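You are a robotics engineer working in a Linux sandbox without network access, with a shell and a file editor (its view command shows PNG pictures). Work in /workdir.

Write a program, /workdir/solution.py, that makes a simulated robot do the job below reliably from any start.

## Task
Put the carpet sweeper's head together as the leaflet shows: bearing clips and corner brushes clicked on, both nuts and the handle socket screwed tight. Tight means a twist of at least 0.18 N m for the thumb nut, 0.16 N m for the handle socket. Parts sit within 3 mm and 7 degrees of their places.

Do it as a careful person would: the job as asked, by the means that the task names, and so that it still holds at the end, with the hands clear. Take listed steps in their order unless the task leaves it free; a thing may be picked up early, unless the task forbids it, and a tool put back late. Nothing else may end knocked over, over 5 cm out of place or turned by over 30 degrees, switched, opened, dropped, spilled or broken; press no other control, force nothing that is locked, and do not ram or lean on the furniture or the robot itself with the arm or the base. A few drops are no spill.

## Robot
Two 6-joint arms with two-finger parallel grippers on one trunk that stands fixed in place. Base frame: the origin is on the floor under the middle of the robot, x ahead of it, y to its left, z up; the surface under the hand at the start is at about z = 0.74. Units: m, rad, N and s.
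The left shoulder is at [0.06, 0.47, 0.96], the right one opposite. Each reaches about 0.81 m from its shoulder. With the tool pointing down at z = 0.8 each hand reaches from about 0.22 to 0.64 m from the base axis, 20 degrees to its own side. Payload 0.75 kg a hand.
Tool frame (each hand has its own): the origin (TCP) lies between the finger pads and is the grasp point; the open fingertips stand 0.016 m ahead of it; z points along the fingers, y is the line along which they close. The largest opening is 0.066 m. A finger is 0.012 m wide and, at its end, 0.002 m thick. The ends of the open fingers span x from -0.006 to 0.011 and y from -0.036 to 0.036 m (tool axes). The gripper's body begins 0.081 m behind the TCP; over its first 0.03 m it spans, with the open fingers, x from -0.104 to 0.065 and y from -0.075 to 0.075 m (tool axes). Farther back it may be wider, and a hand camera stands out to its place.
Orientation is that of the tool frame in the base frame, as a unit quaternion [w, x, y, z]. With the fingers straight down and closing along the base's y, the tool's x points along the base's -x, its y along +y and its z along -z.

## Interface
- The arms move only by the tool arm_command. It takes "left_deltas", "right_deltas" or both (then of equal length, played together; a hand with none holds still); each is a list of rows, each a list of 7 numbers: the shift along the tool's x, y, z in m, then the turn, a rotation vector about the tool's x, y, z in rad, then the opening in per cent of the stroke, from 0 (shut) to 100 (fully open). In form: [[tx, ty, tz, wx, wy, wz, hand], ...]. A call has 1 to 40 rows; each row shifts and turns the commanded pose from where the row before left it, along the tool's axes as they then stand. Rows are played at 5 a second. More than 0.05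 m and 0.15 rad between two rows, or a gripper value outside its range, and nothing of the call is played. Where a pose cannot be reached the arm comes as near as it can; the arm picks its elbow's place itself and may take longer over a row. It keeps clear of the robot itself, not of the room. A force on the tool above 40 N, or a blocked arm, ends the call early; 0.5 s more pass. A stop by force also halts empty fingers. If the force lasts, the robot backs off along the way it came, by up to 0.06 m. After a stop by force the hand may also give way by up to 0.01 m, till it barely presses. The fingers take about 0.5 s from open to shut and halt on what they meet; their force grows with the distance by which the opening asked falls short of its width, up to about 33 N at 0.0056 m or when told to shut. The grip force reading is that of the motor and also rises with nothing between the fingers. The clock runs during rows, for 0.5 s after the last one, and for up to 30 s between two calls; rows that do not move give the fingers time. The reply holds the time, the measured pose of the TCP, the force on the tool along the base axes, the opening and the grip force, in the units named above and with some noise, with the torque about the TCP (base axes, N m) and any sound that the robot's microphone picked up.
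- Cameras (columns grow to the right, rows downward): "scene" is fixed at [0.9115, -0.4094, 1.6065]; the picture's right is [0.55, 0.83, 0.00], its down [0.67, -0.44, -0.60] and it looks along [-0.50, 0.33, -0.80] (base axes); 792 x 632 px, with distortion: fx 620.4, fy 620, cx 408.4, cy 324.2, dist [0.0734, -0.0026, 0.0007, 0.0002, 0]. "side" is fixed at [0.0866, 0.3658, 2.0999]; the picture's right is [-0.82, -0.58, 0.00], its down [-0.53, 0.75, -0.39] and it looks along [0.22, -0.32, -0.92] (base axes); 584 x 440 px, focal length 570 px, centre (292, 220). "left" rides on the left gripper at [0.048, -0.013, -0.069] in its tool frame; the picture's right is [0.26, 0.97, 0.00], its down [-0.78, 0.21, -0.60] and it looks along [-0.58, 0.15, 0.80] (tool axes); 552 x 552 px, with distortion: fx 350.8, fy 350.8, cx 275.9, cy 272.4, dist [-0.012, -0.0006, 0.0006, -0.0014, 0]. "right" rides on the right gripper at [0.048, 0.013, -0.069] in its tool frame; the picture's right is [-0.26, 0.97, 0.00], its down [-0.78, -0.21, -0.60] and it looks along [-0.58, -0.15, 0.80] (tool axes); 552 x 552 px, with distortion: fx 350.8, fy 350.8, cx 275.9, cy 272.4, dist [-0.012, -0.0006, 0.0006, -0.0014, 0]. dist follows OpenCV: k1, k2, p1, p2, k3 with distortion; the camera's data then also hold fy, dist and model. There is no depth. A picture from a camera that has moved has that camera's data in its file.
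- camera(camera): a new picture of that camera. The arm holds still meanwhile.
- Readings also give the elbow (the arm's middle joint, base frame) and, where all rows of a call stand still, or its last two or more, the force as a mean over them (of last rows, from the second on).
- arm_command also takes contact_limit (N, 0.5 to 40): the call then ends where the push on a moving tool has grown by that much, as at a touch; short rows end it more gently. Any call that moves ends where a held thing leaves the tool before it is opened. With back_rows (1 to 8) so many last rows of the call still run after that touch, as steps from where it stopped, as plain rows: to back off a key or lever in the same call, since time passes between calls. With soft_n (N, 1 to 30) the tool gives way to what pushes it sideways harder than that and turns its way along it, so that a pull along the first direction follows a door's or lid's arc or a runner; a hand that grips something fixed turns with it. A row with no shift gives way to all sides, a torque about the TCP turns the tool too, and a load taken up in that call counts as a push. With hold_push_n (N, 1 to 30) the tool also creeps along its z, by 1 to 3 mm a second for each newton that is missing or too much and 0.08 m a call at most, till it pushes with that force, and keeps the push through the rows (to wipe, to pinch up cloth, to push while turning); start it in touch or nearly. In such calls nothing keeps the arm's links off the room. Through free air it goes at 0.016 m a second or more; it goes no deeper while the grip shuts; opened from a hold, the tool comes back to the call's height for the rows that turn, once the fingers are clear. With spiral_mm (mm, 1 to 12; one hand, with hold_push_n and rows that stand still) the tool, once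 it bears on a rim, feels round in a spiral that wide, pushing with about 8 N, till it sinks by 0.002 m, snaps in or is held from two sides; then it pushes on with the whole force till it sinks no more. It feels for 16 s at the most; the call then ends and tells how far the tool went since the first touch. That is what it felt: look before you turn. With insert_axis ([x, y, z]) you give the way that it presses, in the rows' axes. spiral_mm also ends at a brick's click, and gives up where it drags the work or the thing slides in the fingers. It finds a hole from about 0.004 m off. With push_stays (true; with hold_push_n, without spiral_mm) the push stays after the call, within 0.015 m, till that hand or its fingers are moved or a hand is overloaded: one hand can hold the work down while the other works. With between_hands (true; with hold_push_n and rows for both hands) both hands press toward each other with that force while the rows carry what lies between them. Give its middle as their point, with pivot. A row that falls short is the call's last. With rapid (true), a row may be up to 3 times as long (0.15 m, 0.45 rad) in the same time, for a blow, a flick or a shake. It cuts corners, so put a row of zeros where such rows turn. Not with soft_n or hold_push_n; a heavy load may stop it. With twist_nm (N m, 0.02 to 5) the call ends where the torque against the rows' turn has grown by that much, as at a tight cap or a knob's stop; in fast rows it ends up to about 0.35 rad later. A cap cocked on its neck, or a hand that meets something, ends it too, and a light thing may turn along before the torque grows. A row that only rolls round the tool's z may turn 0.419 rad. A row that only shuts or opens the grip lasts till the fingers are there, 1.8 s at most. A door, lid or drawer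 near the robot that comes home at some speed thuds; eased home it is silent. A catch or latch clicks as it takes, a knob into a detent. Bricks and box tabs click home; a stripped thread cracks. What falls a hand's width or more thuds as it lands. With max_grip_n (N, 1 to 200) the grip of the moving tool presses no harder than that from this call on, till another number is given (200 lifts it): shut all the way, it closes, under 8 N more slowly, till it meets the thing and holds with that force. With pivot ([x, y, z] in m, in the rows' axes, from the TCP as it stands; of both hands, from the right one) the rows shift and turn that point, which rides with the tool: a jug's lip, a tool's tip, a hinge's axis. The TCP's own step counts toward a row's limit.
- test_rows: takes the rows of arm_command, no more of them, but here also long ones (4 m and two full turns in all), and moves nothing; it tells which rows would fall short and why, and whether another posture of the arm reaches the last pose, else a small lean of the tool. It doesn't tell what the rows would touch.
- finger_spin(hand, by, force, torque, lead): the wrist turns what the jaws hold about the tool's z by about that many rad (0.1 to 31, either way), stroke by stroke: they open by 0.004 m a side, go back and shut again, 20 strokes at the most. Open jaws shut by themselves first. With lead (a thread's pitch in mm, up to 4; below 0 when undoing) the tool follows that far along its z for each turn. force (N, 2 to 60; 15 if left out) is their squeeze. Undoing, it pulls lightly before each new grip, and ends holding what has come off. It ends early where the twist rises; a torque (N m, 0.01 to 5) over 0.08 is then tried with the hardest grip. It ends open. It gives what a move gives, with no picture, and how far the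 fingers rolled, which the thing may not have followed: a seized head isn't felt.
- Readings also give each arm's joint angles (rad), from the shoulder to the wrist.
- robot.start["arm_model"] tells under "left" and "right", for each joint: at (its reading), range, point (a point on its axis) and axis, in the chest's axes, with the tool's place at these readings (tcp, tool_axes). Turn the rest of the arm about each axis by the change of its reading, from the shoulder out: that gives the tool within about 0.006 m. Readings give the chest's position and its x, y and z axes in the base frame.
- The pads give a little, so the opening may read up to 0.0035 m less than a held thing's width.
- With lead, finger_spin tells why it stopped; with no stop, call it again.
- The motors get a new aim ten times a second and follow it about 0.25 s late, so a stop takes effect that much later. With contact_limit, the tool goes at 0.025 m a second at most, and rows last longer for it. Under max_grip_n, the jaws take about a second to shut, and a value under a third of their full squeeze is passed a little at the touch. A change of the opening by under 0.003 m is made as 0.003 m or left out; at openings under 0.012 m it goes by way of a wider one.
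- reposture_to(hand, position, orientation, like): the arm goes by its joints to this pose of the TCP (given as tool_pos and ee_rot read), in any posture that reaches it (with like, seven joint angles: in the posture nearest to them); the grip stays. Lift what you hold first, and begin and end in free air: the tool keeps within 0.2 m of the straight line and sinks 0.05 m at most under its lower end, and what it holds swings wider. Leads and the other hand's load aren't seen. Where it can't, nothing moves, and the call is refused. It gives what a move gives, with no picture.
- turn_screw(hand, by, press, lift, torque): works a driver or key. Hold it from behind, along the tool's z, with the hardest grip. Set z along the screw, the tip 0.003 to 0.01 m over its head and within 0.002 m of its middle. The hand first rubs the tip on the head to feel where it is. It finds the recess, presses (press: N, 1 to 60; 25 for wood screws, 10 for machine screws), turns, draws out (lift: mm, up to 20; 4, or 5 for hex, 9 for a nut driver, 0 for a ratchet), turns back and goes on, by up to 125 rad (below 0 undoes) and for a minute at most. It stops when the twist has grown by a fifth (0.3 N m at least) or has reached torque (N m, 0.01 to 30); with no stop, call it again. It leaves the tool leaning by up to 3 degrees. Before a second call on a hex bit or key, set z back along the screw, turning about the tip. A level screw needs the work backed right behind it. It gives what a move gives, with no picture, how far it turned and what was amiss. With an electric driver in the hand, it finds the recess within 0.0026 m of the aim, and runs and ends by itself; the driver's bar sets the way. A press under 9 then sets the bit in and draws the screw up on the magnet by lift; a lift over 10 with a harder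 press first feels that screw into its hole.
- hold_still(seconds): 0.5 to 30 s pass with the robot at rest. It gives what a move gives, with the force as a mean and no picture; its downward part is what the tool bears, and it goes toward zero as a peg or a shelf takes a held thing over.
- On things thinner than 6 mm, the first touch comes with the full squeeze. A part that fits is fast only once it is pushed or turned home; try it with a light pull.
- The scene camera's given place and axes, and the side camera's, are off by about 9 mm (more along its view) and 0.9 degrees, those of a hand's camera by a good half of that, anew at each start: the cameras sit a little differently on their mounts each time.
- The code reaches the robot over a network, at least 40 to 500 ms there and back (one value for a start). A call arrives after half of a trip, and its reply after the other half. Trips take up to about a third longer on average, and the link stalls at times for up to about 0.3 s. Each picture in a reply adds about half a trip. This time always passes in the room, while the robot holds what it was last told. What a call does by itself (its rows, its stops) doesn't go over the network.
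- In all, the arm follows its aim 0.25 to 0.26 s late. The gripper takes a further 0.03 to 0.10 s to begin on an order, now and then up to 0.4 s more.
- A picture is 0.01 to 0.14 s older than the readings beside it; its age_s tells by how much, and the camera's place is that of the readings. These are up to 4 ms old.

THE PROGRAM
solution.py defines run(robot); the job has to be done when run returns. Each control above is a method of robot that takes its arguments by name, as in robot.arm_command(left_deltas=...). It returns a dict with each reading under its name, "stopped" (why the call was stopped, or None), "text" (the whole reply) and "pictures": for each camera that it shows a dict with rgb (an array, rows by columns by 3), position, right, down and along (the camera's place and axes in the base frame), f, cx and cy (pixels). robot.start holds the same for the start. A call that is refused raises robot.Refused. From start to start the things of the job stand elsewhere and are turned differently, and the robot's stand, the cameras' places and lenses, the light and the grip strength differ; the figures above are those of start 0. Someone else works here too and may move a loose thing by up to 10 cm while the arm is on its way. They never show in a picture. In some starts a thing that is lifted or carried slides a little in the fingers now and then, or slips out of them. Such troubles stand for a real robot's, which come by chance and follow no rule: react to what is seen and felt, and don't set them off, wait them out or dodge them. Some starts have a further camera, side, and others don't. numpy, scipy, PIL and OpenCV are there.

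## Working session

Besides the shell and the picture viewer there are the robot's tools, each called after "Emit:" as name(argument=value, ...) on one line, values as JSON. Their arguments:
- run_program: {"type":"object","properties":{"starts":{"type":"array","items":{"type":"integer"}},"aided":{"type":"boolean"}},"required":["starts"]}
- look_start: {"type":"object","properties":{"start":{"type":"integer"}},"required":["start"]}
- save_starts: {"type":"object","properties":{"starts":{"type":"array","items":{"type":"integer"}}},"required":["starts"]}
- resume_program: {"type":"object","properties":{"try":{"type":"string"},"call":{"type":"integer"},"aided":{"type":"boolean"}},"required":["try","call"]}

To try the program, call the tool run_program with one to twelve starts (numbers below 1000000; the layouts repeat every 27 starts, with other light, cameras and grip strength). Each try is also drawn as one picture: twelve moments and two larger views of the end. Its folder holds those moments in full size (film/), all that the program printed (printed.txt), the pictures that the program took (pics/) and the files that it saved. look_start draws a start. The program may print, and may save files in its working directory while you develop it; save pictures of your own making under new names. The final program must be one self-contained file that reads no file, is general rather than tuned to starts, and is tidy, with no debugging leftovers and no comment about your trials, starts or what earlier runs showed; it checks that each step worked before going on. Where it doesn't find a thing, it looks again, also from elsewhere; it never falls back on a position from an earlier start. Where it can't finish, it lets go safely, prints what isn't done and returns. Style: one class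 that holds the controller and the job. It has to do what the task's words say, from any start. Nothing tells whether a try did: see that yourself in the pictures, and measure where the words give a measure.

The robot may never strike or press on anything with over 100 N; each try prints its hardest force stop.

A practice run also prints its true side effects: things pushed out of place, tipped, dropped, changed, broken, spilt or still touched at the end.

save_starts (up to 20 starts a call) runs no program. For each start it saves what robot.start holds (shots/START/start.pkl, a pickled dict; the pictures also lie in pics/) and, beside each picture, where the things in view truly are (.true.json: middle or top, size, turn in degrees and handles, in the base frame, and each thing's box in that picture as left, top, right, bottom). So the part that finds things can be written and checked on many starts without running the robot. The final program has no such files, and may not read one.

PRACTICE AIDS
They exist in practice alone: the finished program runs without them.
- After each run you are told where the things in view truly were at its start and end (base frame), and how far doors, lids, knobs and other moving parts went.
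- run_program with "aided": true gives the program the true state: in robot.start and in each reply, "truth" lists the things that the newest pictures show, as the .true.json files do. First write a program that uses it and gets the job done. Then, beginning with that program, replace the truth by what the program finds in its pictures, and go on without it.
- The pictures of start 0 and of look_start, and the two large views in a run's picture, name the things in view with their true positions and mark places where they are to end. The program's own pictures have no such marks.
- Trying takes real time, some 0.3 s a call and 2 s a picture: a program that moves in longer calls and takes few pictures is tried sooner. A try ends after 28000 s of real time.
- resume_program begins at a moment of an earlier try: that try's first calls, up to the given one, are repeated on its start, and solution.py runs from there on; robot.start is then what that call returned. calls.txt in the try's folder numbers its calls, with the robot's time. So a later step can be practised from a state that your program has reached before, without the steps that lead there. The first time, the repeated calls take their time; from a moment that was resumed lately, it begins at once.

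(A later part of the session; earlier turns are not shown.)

```bash
cd /workdir; cat src/motion.py src/plan.py
```

```text
import collections
import contextlib
from sight import *

OPEN, WOUND = 0.066, -2.65
COMPLIANCE = np.array([3.5, 3.55, 2, 9, 6, 9]) / 1000
Move = collections.namedtuple('Move', 'hand grip width goal seat')


class Trouble(Exception):
    """A step didn't go as planned."""


def lag(hand, q, way):
    """How far ahead of its reading each soft joint has to be aimed while it turns the given way."""
    load = loads(hand, q)
    friction = np.array([2, 8, 5.5, 2, 2, 2.8]) + np.abs(load) * [0, 1.9, 0, 5, 7, 0]
    return (way * friction - load * [0, 3.55, 2, 9, 6, 0]) / 1000


def between(A, B, share):
    return pose(A[:3, 3] + share * (B[:3, 3] - A[:3, 3]), A[:3, :3] @ rot(share * gap(A, B)[3:]))


def raised(T, height):
    return pose([0, 0, height]) @ T


def eased(count):
    """Shares of a way, row by row, that begin and end gently."""
    speed = np.minimum(np.minimum(np.arange(1, count + 1) / 2, (np.arange(count, 0, -1) / 3.5) ** 1.5), 1)
    return np.cumsum(speed) / speed.sum()


class Motion(Sight):
    def __init__(self, robot):
        super().__init__(robot)
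        self.aim, self.goal, self.way, self.trim = {}, {}, {}, {}
        self.tied = False
        self.opening = {hand: self.reply[hand + '_width'] for hand in HANDS}

    def anchor(self, hand):
        """Gives the arm an aim that is known exactly, and at which it stays where it is."""
        q = self.arm[hand].q
        aim = q + lag(hand, q, 0)
        T = fk(hand, aim)
        turn = np.roll(Rotation.from_matrix(T[:3, :3]).as_quat(), 1)
        self.take(self.robot.reposture_to(hand=hand, position=T[:3, 3].tolist(), orientation=turn.tolist()))
        self.aim[hand], self.goal[hand], self.way[hand], self.trim[hand] = aim, q, np.zeros(6), np.zeros(6)

    def send(self, aims, **options):
        """Plays rows of joint aims, split up where they are too long. True if nothing stopped them."""
        steps, last = [], {hand: self.aim[hand] for hand in aims}
        for row in zip(*aims.values()):
            row = dict(zip(aims, row))
            sizes = [np.linalg.norm(gap(fk(hand, last[hand]), fk(hand, row[hand])).reshape(2, 3), axis=1) for hand in aims]
            rolls = all(np.array_equal(row[hand][:5], last[hand][:5]) for hand in aims)
            count = int(np.max(np.array(sizes) / [0.047, 0.41 if rolls else 0.14])) + 1
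            steps += [{hand: last[hand] + (row[hand] - last[hand]) * (i + 1) / count for hand in aims} for i in range(count)]
            last = row
        for first in range(0, len(steps), 40):
            rows = {hand + '_deltas': [] for hand in aims}
            for step in steps[first:first + 40]:
                for hand, q in step.items():
                    row = gap(fk(hand, self.aim[hand]), fk(hand, q)).round(12).tolist()
                    rows[hand + '_deltas'].append(row + [min(100.0, 100 * self.opening[hand] / OPEN)])
                    self.aim[hand] = q
            reply = self.take(self.robot.arm_command(**rows, **options))
            if reply['stopped'] or 'now the measured' in reply['text']:
                for hand in aims:
                    self.anchor(hand)
                return False
        return True

    def standing(self, hand):
        """The joint readings, but for the small wobble of the tool about its point."""
        q, T = self.arm[hand].q, self.measured(hand)
        play = lag(hand, q, 1) - lag(hand, q, 0)
        wobble = np.linalg.pinv(np.linalg.inv(jacobian(hand, q))[:, 3:] / play[:, None]) @ ((q - self.goal[hand]) / play)
        return ik(hand, pose(T[:3, 3], rot(-wobble) @ T[:3, :3]))

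    def drive(self, paths, learn=0.6, push=0.0, **options):
        """Takes the joints' readings along paths, aiming ahead by what they lag, and by a downward push in N."""
        aims = {}
        for hand, path in paths.items():
            q, aims[hand] = self.standing(hand), []
            for goal, force in zip(path, np.broadcast_to(push, len(path))):
                self.trim[hand] *= math.exp(-np.linalg.norm(goal - q) / 0.3)
                self.way[hand] += (np.sign(goal - q) - self.way[hand]) * (1 - np.exp(-np.abs(goal - q) / 0.001))
                aims[hand].append(goal + lag(hand, goal, self.way[hand]) + self.trim[hand] - force * COMPLIANCE * jacobian(hand, goal)[2])
                q = self.goal[hand] = goal
        if not self.send(aims, **options):
            return False
        for hand, path in paths.items():
            self.trim[hand] += learn * np.clip(path[-1] - self.standing(hand), -0.01, 0.01)
        return True

    def angles(self, hand, T):
        q = self.arm[hand].angles(T)
        if not reaches(hand, fk(hand, q), -0.003):
            raise Trouble(f'the {hand} arm does not reach')
        return q

    def line(self, hand, T, step=0.02):
        """Joint path along a straight line to T."""
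        start, end = fk(hand, self.standing(hand)), fk(hand, self.angles(hand, T))
        size = np.linalg.norm(gap(start, end).reshape(2, 3), axis=1) / [step, 6 * step]
        count = int(size.max() + min(2.5, 1.5 * size.max())) + 1
        return [ik(hand, between(start, end, share)) for share in eased(count)]

    def go(self, paths, **options):
        """Drives along paths that ought to be free."""
        if not self.drive(paths, **options):
            raise Trouble(self.reply['stopped'] or 'an arm fell short')

    def shift(self, hand, T, step=0.02, **options):
        self.go({hand: self.line(hand, T, step)}, **options)

    def grip(self, hand, opening, **options):
        """Opens or shuts the fingers, and gives their width."""
        if abs(opening - self.opening[hand]) > 0.001:
            self.opening[hand] = opening
            self.send({hand: [self.aim[hand]]}, **options)
        return self.reply[hand + '_width']

    def roll(self, hand, angle, step=0.4, **options):
        """Turns the last joint alone to an angle. True if nothing stopped it."""
        self.goal[hand] = np.append(self.goal[hand][:5], angle)
        angles = np.linspace(self.aim[hand][5], angle, int(abs(angle - self.aim[hand][5]) / step) + 2)[1:]
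        return self.send({hand: [np.append(self.aim[hand][:5], turned) for turned in angles]}, **options)

    def load(self, hand):
        return next((part for part in self.parts if part.parent is self.arm[hand]), None)

    def clearance(self, hand, T, opening, obstacles, most=0.02, load=None):
        """How near to the obstacles the hand and its load would be at T; without an opening, all but the fingers."""
        moving = [Body('', T @ pose([0, side * opening / 2, 0]), shape=SHAPES[side]) for side in BOTH if opening is not None]
        moving += [Body('', T @ body.local, shape=body.shape) for body in (self.palm[hand], load) if body]
        return min(a.apart(b, most) for a in moving for b in obstacles)

    def around(self, hand):
        """All that the hand could run into."""
        return [body for body in self.bodies() if body.parent is not self.arm[hand]]

    def fixed(self):
        """All that doesn't move with the hands."""
        return [body for body in self.bodies() if body.parent not in self.arm.values()]

    def width(self, hand):
        return max(self.opening[hand], self.reply[hand + '_width'])

    def above(self, hand, T, least=0.0):
        """The lowest pose over T at which the hand and its load are clear of everything."""
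        for height in np.arange(least, 0.12, 0.005):
            if self.clearance(hand, raised(T, height), self.width(hand), self.fixed(), 0.01, self.load(hand)) >= 0.01:
                return raised(T, height)
        return raised(T, 0.05)

    def rise(self, hand, least=0.02, step=0.012):
        T = self.above(hand, self.arm[hand].T, least)
        while not reaches(hand, fk(hand, self.arm[hand].angles(T)), -0.003) and T[2, 3] > self.arm[hand].T[2, 3]:
            T = raised(T, -0.005)
        self.shift(hand, T, step, learn=0)

    def route(self, hand, goal):
        """A joint path to the goal that goes up, across and down, as low as is safe."""
        arm, start, load = self.arm[hand], self.standing(hand), self.load(hand)
        obstacles, mat = self.around(hand), inv(self.base.T)[2, 3]

        def over(q, height, inward):
            T = fk(hand, q)
            T = raised(T, max(0, mat + height - T[2, 3]))
            T[:2, 3] += inward * (SHOULDER[hand][:2] * [6, 0.55] - T[:2, 3])
            wrist = T[:3, 3] - HAND * T[:3, 2] - SHOULDER[hand]
            T[:2, 3] -= unit(wrist[:2]) * max(0, math.hypot(*wrist[:2]) - math.sqrt(max(0.595 ** 2 - wrist[2] ** 2, 0)))
            return ik(hand, T)

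        def room(q):
            return self.clearance(hand, self.base.T @ fk(hand, arm.bent(q)), self.width(hand), obstacles, load=load)

        near = min(room(start), room(goal), 0.02) - 0.003
        for spare, inward, height in itertools.product((0.02, 0.004), (0, 0.3, 0.8), (0, 0.08, 0.11, 0.14, 0.18, 0.23, 0.29)):
            corners = start, over(start, height, 0), over(start, height, inward), over(goal, height, inward), over(goal, height, 0), goal
            if np.isnan(corners).any():
                continue
            path = np.vstack([np.linspace(a, b, int(np.abs(b - a).max() / 0.03) + 2)[1:] for a, b in zip(corners, corners[1:])])
            path = np.vstack([start, path])
            poses = [fk(hand, q) for q in path]
            sizes = np.array([np.linalg.norm(gap(a, b).reshape(2, 3), axis=1) for a, b in zip(poses, poses[1:])])
            time = np.concatenate([[0], np.cumsum((sizes / [0.036, 0.125]).max(1) + 1e-6)])
            path = np.column_stack([np.interp(eased(int(time[-1]) + 3) * time[-1], time, joint) for joint in path.T])
            ends = np.array([min(math.dist(fk(hand, q)[:2, 3], T[:2, 3]) for T in (poses[0], poses[-1])) for q in path])
            if all(room(path[i]) >= min(near + 0.5 * ends[i], spare) for i in self.rng.permutation(len(path))):
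                return path
        raise Trouble(f'no free way for the {hand} arm')

    def travel(self, hand, goal):
        """Moves through free air to joint readings, with the other arm out of the way."""
        other = HANDS[hand == 'right']
        if abs(self.measured(other)[1, 3] - fk(hand, goal)[1, 3]) < 0.4 and not self.tied:
            self.park(other)
        self.go({hand: self.route(hand, goal)})
        self.anchor(hand)

    def park(self, hand):
        side = 1 if hand == 'left' else -1
        goal = ik(hand, pose([0.36, side * 0.47, 0.99], ry(np.pi)))
        if np.abs(goal - self.arm[hand].q).max() > 0.1:
            self.go({hand: self.route(hand, goal)})

    def viewpoint(self, hand, point, distance, along):
        """Joint readings from which the hand's camera sees a point from about this far along this line, after their cost."""
        count, arm = 3000, self.arm[hand]
        line = unit(along + self.rng.normal(size=(count, 3)) * self.rng.choice([0.03, 0.15, 0.4], (count, 1)))
        far = distance * np.exp(np.abs(self.rng.normal(size=count)) * self.rng.choice([-0.08, 0.15, 0.4], count))
        across = unit(np.cross(line, self.rng.normal(size=(count, 3))))
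        T = np.tile(np.eye(4), (count, 1, 1))
        T[:, :3, :3], T[:, :3, 3] = np.stack([across, np.cross(line, across), line], -1) @ rx(-0.2), point - line * far[:, None]
        T = T @ inv(self.lens[hand].local)
        read = inv(self.base.T) @ T
        cost = 6 * (1 - line @ along) + 3 * np.log(far / distance) ** 2 + 0.2 * (1 + T[:, 2, 2])
        cost += 0.06 * np.linalg.norm(ik(hand, read) - arm.q, axis=1)
        cost[~reaches(hand, read, 0.014) | (T[:, 2, 2] > -0.35) | ((read[:, 0, 3] < 0.26) & (read[:, 2, 3] < 0.93))] = np.inf
        for i in np.argsort(cost)[:300]:
            if cost[i] < np.inf and self.clearance(hand, T[i], OPEN, self.fixed(), 0.03) >= 0.03:
                return cost[i], hand, arm.angles(T[i])
        return np.inf, hand, None
from motion import *


class Plan(Motion):
    def free_places(self, part):
        """Poses in which the part can be put down, and their costs: the more room around it, the better."""
        kind, others = KINDS[part.kind], [body for body in (self.board, self.frame, *self.standing_parts()) if body is not part]
        if not kind.stands:
            free = [T for T in kind.cradles if not any(Body('', T, shape=part.shape).overlaps(other) for other in others[2:])]
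            return np.array(free).reshape(-1, 4, 4), np.zeros(len(free))
        cell, size, eye = 0.004, (120, 250), np.array([0, 0, 10.0])
        corner = self.board.shape.middle[:2] - np.multiply(size, cell / 2)
        grid = (np.indices(size).transpose(1, 2, 0) + 0.5) * cell + corner
        rays = np.insert(grid.reshape(-1, 2), 2, -eye[2], axis=1)
        depth = np.min([body.shape.cast(apply(inv(body.T), eye), rays @ body.T[:3, :3], -0.001)[0] for body in (*others, self.room, self.platform)], axis=0)
        inside = np.min([0.18, 0.44] - np.abs(grid - self.board.shape.middle[:2]), axis=-1)
        free = ((1 - depth.reshape(size)) * eye[2] < 0.003) & (inside > 0.015 - 0.3 * part.shape.radius)
        room = (cv2.distanceTransform(free.astype(np.uint8), cv2.DIST_L2, 5) - 0.5) * cell
        spots, shape = grid[::2, ::2][(np.minimum(room, inside - 0.013) > 0.012)[::2, ::2]], part.shape
        body = np.stack(np.meshgrid(*(np.linspace(a, b, int((b - a) / 0.012) + 2) for a, b in zip(shape.low, shape.high))), -1).reshape(-1, 3)
        places, gaps = [], []
        for rest, period in kind.rests[:kind.stands]:
            yaws = range(0, max(period, 1), 15)
            count = min(600, 600000 // (len(yaws) * len(kind.turns) * len(kind.grips)))
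            for yaw in yaws:
                T = shape.resting(rz(math.radians(yaw)) @ rest, np.zeros(3))
                cells = ((np.unique(apply(T, body)[:, :2].round(4), axis=0) + spots[:, None] - corner) // cell).astype(int)
                left = room[cells[..., 0].clip(0, size[0] - 1), cells[..., 1].clip(0, size[1] - 1)].min(1)
                for i in self.rng.permutation(np.flatnonzero(left > 0.006))[:count]:
                    places.append(pose([*spots[i], 0]) @ T)
                    gaps.append(left[i])
        return np.array(places).reshape(-1, 4, 4), 0.6 * np.maximum(1 - np.array(gaps) / 0.035, 0)

    def standing_parts(self):
        return [part for part in self.parts if part.known and part.parent not in self.arm.values()]

    def strain(self, hand, T, base):
        """A cost for each tool pose, while the base stands at this pose: upright, near and level is best."""
        cost = 1.5 * (1 + T[..., 2, 2]) + 2 * np.abs(T[..., 2, 1])
        T = inv(base) @ T
        palm = T[..., :3, 3] - 0.1 * T[..., :3, 2]
        good = (cost < 1.2) & (np.abs(T[..., 2, 1]) < 0.3) & (T[..., 0, 3] > 0.222) & ((palm[..., 0] > 0.255) | (palm[..., 2] > 0.93))
        good[good] = reaches(hand, T[good], 0.012)
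        return np.where(good, cost + 12 * np.maximum(stretch(hand, T) - 0.555, 0) + 40 * np.maximum(0.26 - T[..., 0, 3], 0), np.inf)

    def cramped(self, points, base, margin=0.0):
        """Whether points of the board are close to the robot or to the wall, while the base stands at this pose."""
        points = apply(inv(base), points)
        return (points[..., 0] < 0.265 + margin) | (apply(inv(self.room.T) @ self.base.T, points)[..., 1] < margin - 0.585)

    def table(self, part, places, base):
        """The cost of each grip of each hand on the part at each of the places, in each of its equal turns."""
        kind = KINDS[part.kind]
        held = kind.turns[:, None] @ kind.grips
        tips = np.array([[x, y, z, 1] for x, z in ((0.0086, 0.016), (-0.0014, 0.015), (0.068, -0.062), (-0.09, -0.085)) for y in (0,)]).T
        costs = np.empty((len(places), len(HANDS), *held.shape[:2]), np.float32)
        for first in range(0, len(places), 100):
            T = places[first:first + 100, None, None] @ held
            floor = (places[first:first + 100, 2, :3] @ part.shape.corners.T).min(1) + places[first:first + 100, 2, 3]
            clear = (T[..., 2, :] @ tips - [0, 0, 0.012, 0.012]).min(-1) > floor[:, None, None] + 0.0007
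            for i, hand in enumerate(HANDS):
                costs[first:first + 100, i] = np.where(clear, self.strain(hand, T, base) + kind.costs / 2, np.inf)
        return costs

    def gape(self, hand, T, width, obstacles, most=0.008):
        """How far the fingers may open at T around a thing so wide; None if the hand has no room there."""
        if self.clearance(hand, T, None, obstacles, 0.008) >= 0.008:
            for margin in (most, 0.005, 0.003):
                opening = min(width + 2 * min(margin, most), OPEN)
                if all(self.clearance(hand, raised(T, h), opening, obstacles, 0.002) > margin / 16 for h in (0, 0.012)):
                    return opening

    def plan(self, part, seat, later=None, shunned=()):
        """The first move of the cheapest way to bring a part to its seat, by putting it down and taking it anew.

        None if there is no way. With later, a pose of the base, the move ends on the mat, far from the shunned poses,
        and the rest is reckoned from there.
        """
        kind, obstacles = KINDS[part.kind], [body for body in self.fixed() if body is not part]
        places, fees = self.free_places(part)
        if part.kind in ('nut', 'socket'):
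            shunned = [*shunned, KINDS['brush'].seats[0]]
        for T in shunned:
            fees += 12 * np.exp(-np.linalg.norm(places[:, :2, 3] - T[:2, 3], axis=1) / (part.shape.radius + 0.02))
        fees += 3 * self.cramped(places[:, :3, 3], self.base.T if later is None else later, 0.01)
        places, fees = np.vstack([[part.T, self.frame.T @ seat], places]), np.concatenate([[np.inf, 0], fees + 1])
        costs = self.table(part, places, self.base.T)
        upright = -(places[1] @ kind.grips)[:, 2, 2] > math.cos(kind.lean + 0.05)
        costs[1, ..., ~upright] = np.inf
        onward = costs if later is None else self.table(part, places, later)
        onward[1, ..., ~upright] = np.inf
        least, least_onward, checked = costs.min(2), onward.min(2), set()

        def step(table, values, here):
            """For each hand and grip the best place to go to, and the cost from each of the places here on."""
            total = table + (values + fees)[:, None, None]
            return total.argmin(0), (table[here] + total.min(0)).reshape(len(table[here]), -1)

        def feasible(place, side, grip):
            turn = costs[place, side, :, grip].argmin()
            if (place, side, turn, grip) not in checked:
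                if not self.gape(HANDS[side], places[place] @ kind.turns[turn] @ kind.grips[grip], kind.widths[grip], obstacles):
                    costs[place, side, turn, grip] = np.inf
                    least[place, side, grip] = costs[place, side, :, grip].min()
                    if later is None:
                        least_onward[place, side, grip] = least[place, side, grip]
                    return False
                checked.add((place, side, turn, grip))
            return True

        for _ in range(600):
            values, stages = np.where(np.arange(len(places)) == 1, 0, np.inf), []
            for _ in range(3):
                stages.append(step(least_onward, values, slice(None)))
                values = np.minimum(values, stages[-1][1].min(1))
            if later is not None:
                values = np.where(np.arange(len(places)) == 1, np.inf, np.minimum(values, 20))
            moves, place = [], 0
            for goals, totals in [step(least, values, slice(1))] + stages[::-1] * (later is None):
                if place != 1 and np.isfinite(totals[place].min()):
                    side, grip = divmod(totals[place].argmin(), len(kind.grips))
                    moves.append((place, side, grip, goals[side, grip]))
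                    place = goals[side, grip]
            if not moves:
                return None
            if all(feasible(end, side, grip) for start, side, grip, goal in moves for end in (start, goal)):
                start, side, grip, goal = moves[0]
                first, second = (kind.turns[costs[end, side, :, grip].argmin()] for end in (start, goal))
                return Move(HANDS[side], first @ kind.grips[grip], kind.widths[grip], places[goal] @ second @ inv(first),
                            seat @ second @ inv(first) if goal == 1 else None)
```

```bash
cd /workdir; cat src/models.py src/detect.py
```

```text
from shapes import *


def mirrored(solids, *axes):
    """The solids together with their mirror images along each of the axes."""
    for k in axes:
        solids = solids + [(corners * np.where(np.arange(3) == k, -1, 1), *rest) for corners, *rest in solids]
    return solids


def frame_solids():
    inner, outer = (70, 73.1), (97, 100)

    def wall(x0, x1, y, bevel):
        side = (x0, 24), (x1, 24), (x0, 32.8), (x1, 32.8), (x0 + 2.1, 34.9), (x1 - bevel, 34.9)
        return solid([(x, v, z) for x, z in side for v in y], DARK)

    quarter = [wall(35.4, 72, inner, 0), wall(35.4, 72, outer, 0), wall(3.4, 28.6, inner, 2.1),
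               box((22.1, 24.1), (64, 70), (11.5, 34.9), DARK), box((29, 31), (64, 70), (11.5, 34.9), DARK)]
    end = [box((72.1, 88), (-100, 100), (10, 34.9), DARK), box((22.5, 72.1), (-70, 70), (10, 11.6), DARK),
           box((88, 91.8), (-103.8, 103.8), (12, 23.9), DARK),
           cylinder(2, (34.9, 60.8), 6.9, DARK, (80, 0)), cylinder(2, (60.8, 95.8), 2.9, STEEL, (80, 0))]
    side = [box((-72.1, 72.1), inner, (10, 24), DARK), box((-72.1, 72.1), outer, (10, 24), DARK),
            wall(-28.6, 28.6, outer, 2.1), box((-88, 88), (100, 103.8), (12, 23.9), DARK),
            box((-86.9, -73.1), (100, 134), (10, 14.8), DARK), cylinder(2, (14.8, 26), 2.8, STEEL, (-80, 127))]
    return mirrored(quarter, 0, 1) + mirrored(end, 0) + mirrored(side, 1)


def board_solids():
    solids = [box((-240, 120), (-440, 440), (-0.4, 0), MAT), box((-240, 120), (-440, 440), (-8, -0.4), WOOD)]
    solids += mirrored([box((93, 101), (-84, 84), (0, 15.8), WOOD)], 0)
    solids += mirrored([box((-65, 65), (105, 113), (0, 15.8), WOOD)], 1)
    for s in BOTH:
        solids += [box((-44, -16), (y + s * 11.5, y + s * 15.5), (0, 28), WOOD) for y in (-220, -278, -336, -394)]
        solids += [box((46, 74), (-310 + s * 69.5, -310 + s * 73.5), (0, 28), WOOD),
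                   box((-165, -125), (-60 + s * 45, -60 + s * 55), (0, 9.8), WOOD)]
        solids += [box((x + t * 2, x + t * 12), (160 + s * 58, 160 + s * 68), (0, 18), WOOD)
                   for x in (-145, -205) for t in BOTH]
    return solids


def pan_solids():
    levels = (17, 66.4, -21), (19, 68.5, 9)
    side = solid([(x - t, s * y, z) for x, y, z in levels for t in (0, 2.5) for s in BOTH], BLUE)
    end = solid([(s * x, y - t, z) for x, y, z in levels for t in (0, 2.5) for s in BOTH], BLUE)
    middle = [box((-17, 17), (-66.4, 66.4), (-23, -21), BLUE), box((-15, 15), (-5.8, 5.8), (-21, 23), BLUE)]
    return middle + mirrored([side], 0) + mirrored([end], 1)


def clip_solids():
    leg = solid([(x, y, z) for x in (4.9, 11) for y, z in ((2, -6.7), (4.4, -6.7), (3.8, -14), (4.4, -14))], YELLOW)
    return [box((-11, 11), (-4.4, 4.4), (-6.7, 14), YELLOW)] + mirrored([leg], 0, 1)


def wheel_solids():
    return [hull(cylinder(1, (-7, 7), 21, DARK), cylinder(1, (-5, 5), 23, DARK)), cylinder(1, (-7.3, 7.3), 16, CREAM),
            cylinder(1, (-11.1, 11.1), 5.3, CREAM), cylinder(1, (-14.5, 14.5), 2.9, STEEL)]


def finger_solids(side):
    tip = [(x, side * y, z) for x, z in ((8.6, 16), (-1.35, 15.1)) for y in (0, 1.5)]
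    waist = [(x, side * y, z) for x, z in ((18.2, -34), (-19.6, -34.9)) for y in (5, 23.9)]
    root = [(x, side * y, z) for x, z in ((27, -47), (30, -55), (26, -64), (-30, -58), (-27, -66)) for y in (6, 27)]
    return [solid(tip + waist, DARK), solid(waist + root, DARK, False),
            box((-25, 24), (side * 3, side * 27), (-82, -60), DARK, False)]


SHAPES = {name: Shape(solids) for name, solids in {
    'board': board_solids(),
    'frame': frame_solids(),
    'rig': board_solids() + frame_solids(),
    'roller': [cylinder(1, (-62.3, 62.3), 9, ANY, sharp=False), cylinder(1, (-80, 80), 2.9, STEEL),
               cylinder(1, (-61, 61), 19.8, ANY, sharp=False)] + mirrored([cylinder(1, (78.1, 92), 7.7, DARK)], 1),
    'clip': clip_solids(),
    'wheel': wheel_solids(),
    'pan': pan_solids(),
    'comb': [box((-3.5, 3.5), (-69, 69), (5, 20), GREY), box((-1.5, 1.5), (-57, 57), (-14, 5), ANY, False)]
            + mirrored([box((-1.5, 1.5), (57, 69), (-20, 5), GREY)], 1),
    'brush': [hull(cylinder(2, (-5, 9.3), 9, CREAM), cylinder(2, (-5, 11), 7.8, CREAM)), cylinder(2, (-11, -5), 17, BRISTLE, sharp=False)],
    'hood': [box((-92.3, 92.3), (-104.3, 104.3), (-24.5, 12), RED), box((-92.6, 92.6), (-17, 17), (12, 24.5), RED)]
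            + mirrored([cylinder(2, (24, 24.7), 4, ANY, (80, 0))], 0),
    'yoke': [box((-12, 12), (-92, 92), (-17, -9.3), STEEL), cylinder(2, (-9.3, 2.7), 10.9, STEEL),
             cylinder(2, (2.7, 17), 3.1, STEEL)] + mirrored([cylinder(2, (-10, -9.1), 3.8, ANY, (0, 80))], 1),
    'nut': [cylinder(2, (-3, 6.8), 13, BRASS), cylinder(2, (-7, -3), 8, BRASS), cylinder(2, (-7.1, 7), 2.9, ANY)],
    'socket': [cylinder(2, (-40, 40), 12.2, DARK), cylinder(2, (-40.2, 0), 4.3, ANY), cylinder(2, (0, 40.2), 8.7, ANY)],
    'palm': [box((-27, 27), (-75, 75), (-112, -81), DARK, False), box((36, 68), (-28, 28), (-100, -62), DARK, False),
             solid([(x, y, z) for x, z in ((-27, -112), (-90, -85), (-111, -125), (-70, -148), (-27, -135)) for y in (-25, 25)], DARK, False),
             box((-30, 30), (-33, 33), (-225, -112), DARK, False)],
    -1: finger_solids(-1),
    1: finger_solids(1),
}.items()}
SHAPES['room'] = Shape([box((-266, 450), (-665, 665), (-40, -8), TABLE, False), box((-280, -266), (-665, 665), (-40, -8), WOOD, False),
                        solid([(x, y, z) for x, z in ((160, -8), (310, 270), (400, -8)) for y in (-250, 250)], ANY, False),
                        box((-40, 260), (515, 665), (-8, 50), ANY, False), box((-900, 450), (-700, -665), (-8, 900), ANY, False)], 0.03)
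SHAPES['platform'] = Shape([box((-150, 185), (-650, 650), (765, 835), DARK, False)], 0.03)


def on_mat(P):
    """How far inside the mat's edge points lie, as seen from above."""
    board = SHAPES['board']
    return np.minimum(P - board.low, board.high - P)[..., :2].min(-1)


def grips(width, yaw, leans, depths, points=((0, 0, 0),), middle=3.6):
    """Ways to hold a part, each as the tool's pose in the part's axes, the width held and a cost.

    The fingers close along the part's y turned by yaw, lean about that line by up to so many degrees
    and reach one of the depths beyond one of the points, which lies at this middle along the tool's x.
    The first depth and point are the best.
    """
    turns = [rz(math.radians(yaw)) @ ry(math.radians(180 + lean)) for lean in range(-min(leans, 165), leans + 1, 15)]
    return [(pose((point + R @ [-middle, 0, depth - 16]) / 1000, R), width / 1000, 0.12 * i + 0.1 * math.dist(point, points[0]) / 20)
            for R in turns for i, depth in enumerate(depths) for point in points]


class Kind:
    """What is known of a kind of part; lengths are given in mm and angles in degrees.

    colour: the one to look for. fold: in how many turns about its z it is the same.
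    rests: how it may lie on a flat top, as its tilts about x and y and the turn about the vertical after which
    it looks the same; it may be put down in the first so many (stands) of these ways.
    seats and cradles: where such parts belong and where they wait. entry: how far above its seat it first meets the rest.
    lean: how far the hand may lean at the seat.
    """

    def __init__(self, colour, fold, rests, stands, seats, entry, lean, holds, cradles=()):
        self.colour, self.stands, self.entry, self.lean = colour, stands, entry / 1000, math.radians(lean)
        self.turns = np.array([pose(R=rz(2 * np.pi * i / fold)) for i in range(fold)])
        self.rests = [(rx(math.radians(x)) @ ry(math.radians(y)), period) for x, y, period in rests]
        self.seats, self.cradles = ([pose(np.array(p[:3]) / 1000, rz(math.radians(sum(p[3:])))) for p in ps] for ps in (seats, cradles))
        self.grips, self.widths, self.costs = map(np.array, zip(*holds))


KINDS = {
    'roller': Kind(WOOD, 2, [(0, 0, 180)], 0, [(0, 0, 27.5)], 10.5, 30, grips(40, 90, 45, (5,)), [(60, -310, 25)]),
    'clip': Kind(YELLOW, 2, [(90, 0, 360), (0, 0, 180), (180, 0, 180), (0, 90, 360)], 2, [(0, 71.5, 41.6), (0, -71.5, 41.6)],
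                 7.5, 45, grips(22, 90, 180, (6, 2.5, -0.5), [(0, 0, 5)])),
    'wheel': Kind(DARK, 2, [(0, 0, 180), (68, 0, 360)], 0, [(x, y, 27) for y in (85, -85) for x in (32, -32)], 13.5, 30,
                  grips(14.6, 0, 45, (-10.5,)), [(-30.5, y, 25) for y in (-220, -278, -336, -394)]),
    'pan': Kind(BLUE, 2, [(0, 0, 180), (0, 94, 360)], 1, [(51.5, 0, 34.6), (-51.5, 0, 34.6)], 23.5, 30,
                grips(11.6, 0, 60, (6,), [(0, 0, 14)])),
    'comb': Kind(GREY, 2, [(0, 0, 180), (0, 87, 360)], 0, [(26.5, 0, 37.8), (-26.5, 0, 37.8)], 17.2, 30,
                 grips(7, 90, 30, (4,), [(0, y, 15) for y in (0, 22, -22)]), [(-145, 160, 22.7), (-205, 160, 22.7)]),
    'brush': Kind(CREAM, 24, [(0, 0, 0), (180, 0, 0), (120, 0, 360)], 1, [(-80, 127, 25.8), (-80, -127, 25.8)],
                  11.5, 15, grips(18, 0, 45, (5, 2), [(0, 0, 4)])),
    'hood': Kind(RED, 2, [(0, 0, 180)], 1, [(0, 0, 51.5)], 35, 45, grips(34, 0, 45, (4, 1.5), [(0, 0, 18)])),
    'yoke': Kind(STEEL, 2, [(0, 0, 180), (0, 108, 360)], 1, [(0, 0, 93, 90)], 19.8, 15,
                 grips(24, 90, 30, (3,), [(0, 0, -12.5)]), [(-145, -60, 27)]),
    'nut': Kind(BRASS, 24, [(0, 0, 0), (90, 0, 360), (180, 0, 0)], 1, [(80, 0, 90.7), (-80, 0, 90.7)], 12.1, 0,
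                grips(26, 0, 60, (3.5,), [(0, 0, 2)], 0)),
    'socket': Kind(DARK, 24, [(90, 0, 360), (0, 0, 0), (180, 0, 0)], 2, [(0, 0, 135.7)], 14.3, 0,
                   grips(24.4, 0, 135, (8,), [(0, 0, z) for z in (15, 28, 0)], 0)),
}


class Part(Body):
    """A part of the sweeper. It is known while its place is, and done once it sits where it belongs."""

    def __init__(self, kind):
        super().__init__(kind, np.eye(4), shape=SHAPES[kind])
        self.known = self.done = False
        self.support, self.threaded, self.sense, self.clicks = None, None, 0.0, 0
import copy
from vision import *
from models import *


def floor(kind, point):
    """The height of what a part lies on at a point: the yoke's two blocks, the mat or the table."""
    if kind == 'yoke' and np.all(np.abs(point - KINDS[kind].cradles[0][:3, 3])[:2] < [0.025, 0.07]):
        return 0.0098
    return 0 if on_mat(point) > 0 else -0.008


def lying_flat(kind, T, within):
    """The pose in which a part near T lies flat on its floor; None if that is too far from T."""
    shape, rests = SHAPES[kind], KINDS[kind].rests[:KINDS[kind].stands]
    ups = np.array([rest[2] @ turn[:3, :3] for rest, _ in rests for turn in KINDS[kind].turns]).reshape(-1, 3)
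    if np.max(ups @ T[2, :3], initial=0) > 0.98:
        R = rot(np.cross(T[:3, :3] @ ups[np.argmax(ups @ T[2, :3])], UP)) @ T[:3, :3]
        flat = shape.resting(R, [*T[:2, 3], floor(kind, T[:3, 3])])
        if np.abs(apply(flat - T, shape.corners)[:, 2]).max() < within:
            return flat


class Search:
    """Looks in a view for parts, among what the known bodies don't explain."""

    def __init__(self, view, bodies):
        self.view, self.bodies, self.maps = copy.copy(view), [Body(body.kind, body.T, shape=body.shape) for body in bodies], {}
        self.view.lens = Body('lens', view.T)
        rays = view.rays(view.grid(4))
        depth, colour = view.cast(bodies, rays)
        rows = len(range(2, view.size[1], 4))
        self.depth = np.minimum(depth, 5).reshape(rows, -1)
        self.spot = view.T[:3, 3] + rays.reshape(rows, -1, 3) * self.depth[..., None]
        self.like = [likeness(view.hue, c) for c in range(GLARE)]
        for c in (YELLOW, BRASS):
            self.like[c] = np.maximum(self.like[c], likeness(view.hue, GLARE))
        self.known = np.max(self.like, axis=0) - 2
        for c in np.unique(colour):
            where = cv2.dilate((colour == c).reshape(rows, -1).astype(np.uint8), np.ones((2, 2)))
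            where = cv2.resize(where, tuple(view.size), interpolation=cv2.INTER_NEAREST) > 0
            self.known[where] = np.maximum(self.known, self.like[c])[where]
        self.like[ANY] = np.max(self.like[DARK:], axis=0) - 1

    def odds(self, colour):
        """For each pixel, how much better this colour explains it than the known bodies do."""
        if colour not in self.maps:
            self.maps[colour] = np.clip(self.like[colour] - self.known, 0 if colour == BRISTLE else -2, 2)
        return self.maps[colour]

    def paint(self, kind, T, shifts):
        """How well the colours suit a part at T, moved by each of the shifts in pixels: 1 at best."""
        view, shape = self.view, SHAPES[kind]
        corners = view.project(apply(T, shape.corners))
        uv = corners.min(0) + np.ptp(corners, axis=0) * (np.mgrid[-3:19, -3:19].reshape(2, -1).T + 0.5) / 16
        depth, colour = view.cast([Body(kind, T, shape=shape)], view.rays(uv))
        inside = np.isfinite(depth)
        rim = (cv2.dilate(inside.reshape(22, 22).astype(np.uint8), np.ones((5, 5))).ravel() > 0) & ~inside
        at = uv + shifts[:, None]
        cell = np.clip(at // 4, 0, np.array(self.depth.shape[::-1]) - 1).astype(int)
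        seen = view.shows(at) & (rim | (self.depth[cell[..., 1], cell[..., 0]] > depth - 0.015))
        worth = -1.3 * rim * np.maximum(sample(self.odds(KINDS[kind].colour), at), 0)
        for c in np.unique(colour[inside]):
            k = inside & (colour == c)
            worth[:, k] = sample(self.odds(c), at[:, k])
        return (worth * seen).sum(1) / (2 * inside.sum() + 1)

    def seeds(self, kind, wanted):
        """Pixels around which there is most of the part's colour, and the height of what lies behind them."""
        size = np.sort(SHAPES[kind].high - SHAPES[kind].low) * self.view.f[0] / np.median(self.depth) / 4
        heat = cv2.resize(np.maximum(self.odds(KINDS[kind].colour), -0.3), self.depth.shape[::-1], interpolation=cv2.INTER_AREA)
        heat = cv2.GaussianBlur(heat, (0, 0), min(0.28 * math.sqrt(size[1] * size[2]), 20))
        peaks = np.argwhere((heat == cv2.dilate(heat, np.ones((5, 5)))) & (heat > 0.12) & wanted(self.spot) & (self.spot[..., 2] < 0.1))
        return [(peak[::-1] * 4.0 + 2, self.spot[(*peak, 2)]) for peak in sorted(peaks, key=lambda peak: -heat[tuple(peak)])]

    def guesses(self, kind, seed, level):
        """Poses in which the part may lie around a pixel, for each of its ways to rest or to lean; the best first."""
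        view, shape, eye = self.view, SHAPES[kind], self.view.T[:3, 3]

        def placed(uv, R, top):
            ray = view.rays(uv[None])[0]
            top = floor(kind, placed(uv, R, 0)[:3, 3]) if top is None else top
            return pose(eye + ray * (top - (shape.corners @ R[2]).min() - eye[2]) / min(ray[2], -0.1), R)

        ways = [(rest, period, np.eye(3), None if level < 0.03 else level) for rest, period in KINDS[kind].rests]
        point = placed(seed, ways[0][0], 0)[:3, 3]
        if abs(on_mat(point) + shape.radius / 3) < 0.6 * shape.radius + 0.006:
            outward = unit([on_mat(point) - on_mat(point + 1e-4 * axis) for axis in np.eye(3)])
            most = math.asin(min(0.8, 0.02 / shape.radius))
            ways += [(*ways[0][:2], rot(np.cross(UP, outward) * tilt), -0.008) for tilt in np.linspace(most, 0.1, int(most / 0.14) + 1)]
        for rest, period, lean, top in ways:
            found = []
            for yaw in range(0, max(period, 1), 20 if shape.radius < 0.05 else 10):
                R, uv = lean @ rz(math.radians(yaw)) @ rest, seed
                for reach in (0.6, 0.15):
                    T = placed(uv, R, top)
                    shifts = np.mgrid[-3:4, -3:4].reshape(2, -1).T / 3 * reach * shape.radius * view.f / math.dist(eye, T[:3, 3])
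                    scores = self.paint(kind, T, shifts)
                    uv = uv + shifts[scores.argmax()]
                found.append((scores.max(), placed(uv, R, top)))
            yield sorted(found, key=lambda guess: -guess[0])

    def find(self, kind, wanted, count=3, care=2):
        """Likely poses of such a part at the wanted spots, each after its grade; the best first."""
        found = []
        for seed, level in self.seeds(kind, wanted)[:count]:
            guesses = [guess for way in self.guesses(kind, seed, level) for guess in way[:care]]
            least = max(0.03, max(guess[0] for guess in guesses) - 0.15 * care)
            graded = [self.grade(kind, T) for score, T in guesses if score > least]
            found += sorted(graded, key=lambda g: -g[0])[:care - 1]
        return sorted(found, key=lambda g: -g[0])

    def grade(self, kind, T):
        """Fits a part near T. Its grade is the sum of how well its edges and its colours agree, each up to 1.

        Away from the mat's edge, lying flat is likelier than any other pose.
        """
        shape, flat = SHAPES[kind], lying_flat(kind, T, 0.002)
        slack = 0.002 + 0.03 * shape.radius
        leans = abs(on_mat(T[:3, 3])) < shape.radius and abs(KINDS[kind].rests[0][0][2] @ T[2, :3]) > 0.55
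        tries = [(T, spread([slack, slack, 0.0015], [0.07, 0.07, 0.1], T), 0.04 if leans else 0.2)]
        if flat is not None:
            tries.append((flat, spread([slack, slack, 6e-4], [0.008, 0.008, 0.1], flat), 0))
        graded = []
        for T, doubt, odd in tries:
            step, _, support = self.view.fit(Body(kind, T, shape=shape), self.bodies, doubt)
            T = T @ step_of(step)
            graded.append(((support or 0) + self.paint(kind, T, np.zeros((1, 2)))[0] - odd, T))
        return max(graded, key=lambda g: g[0])
```

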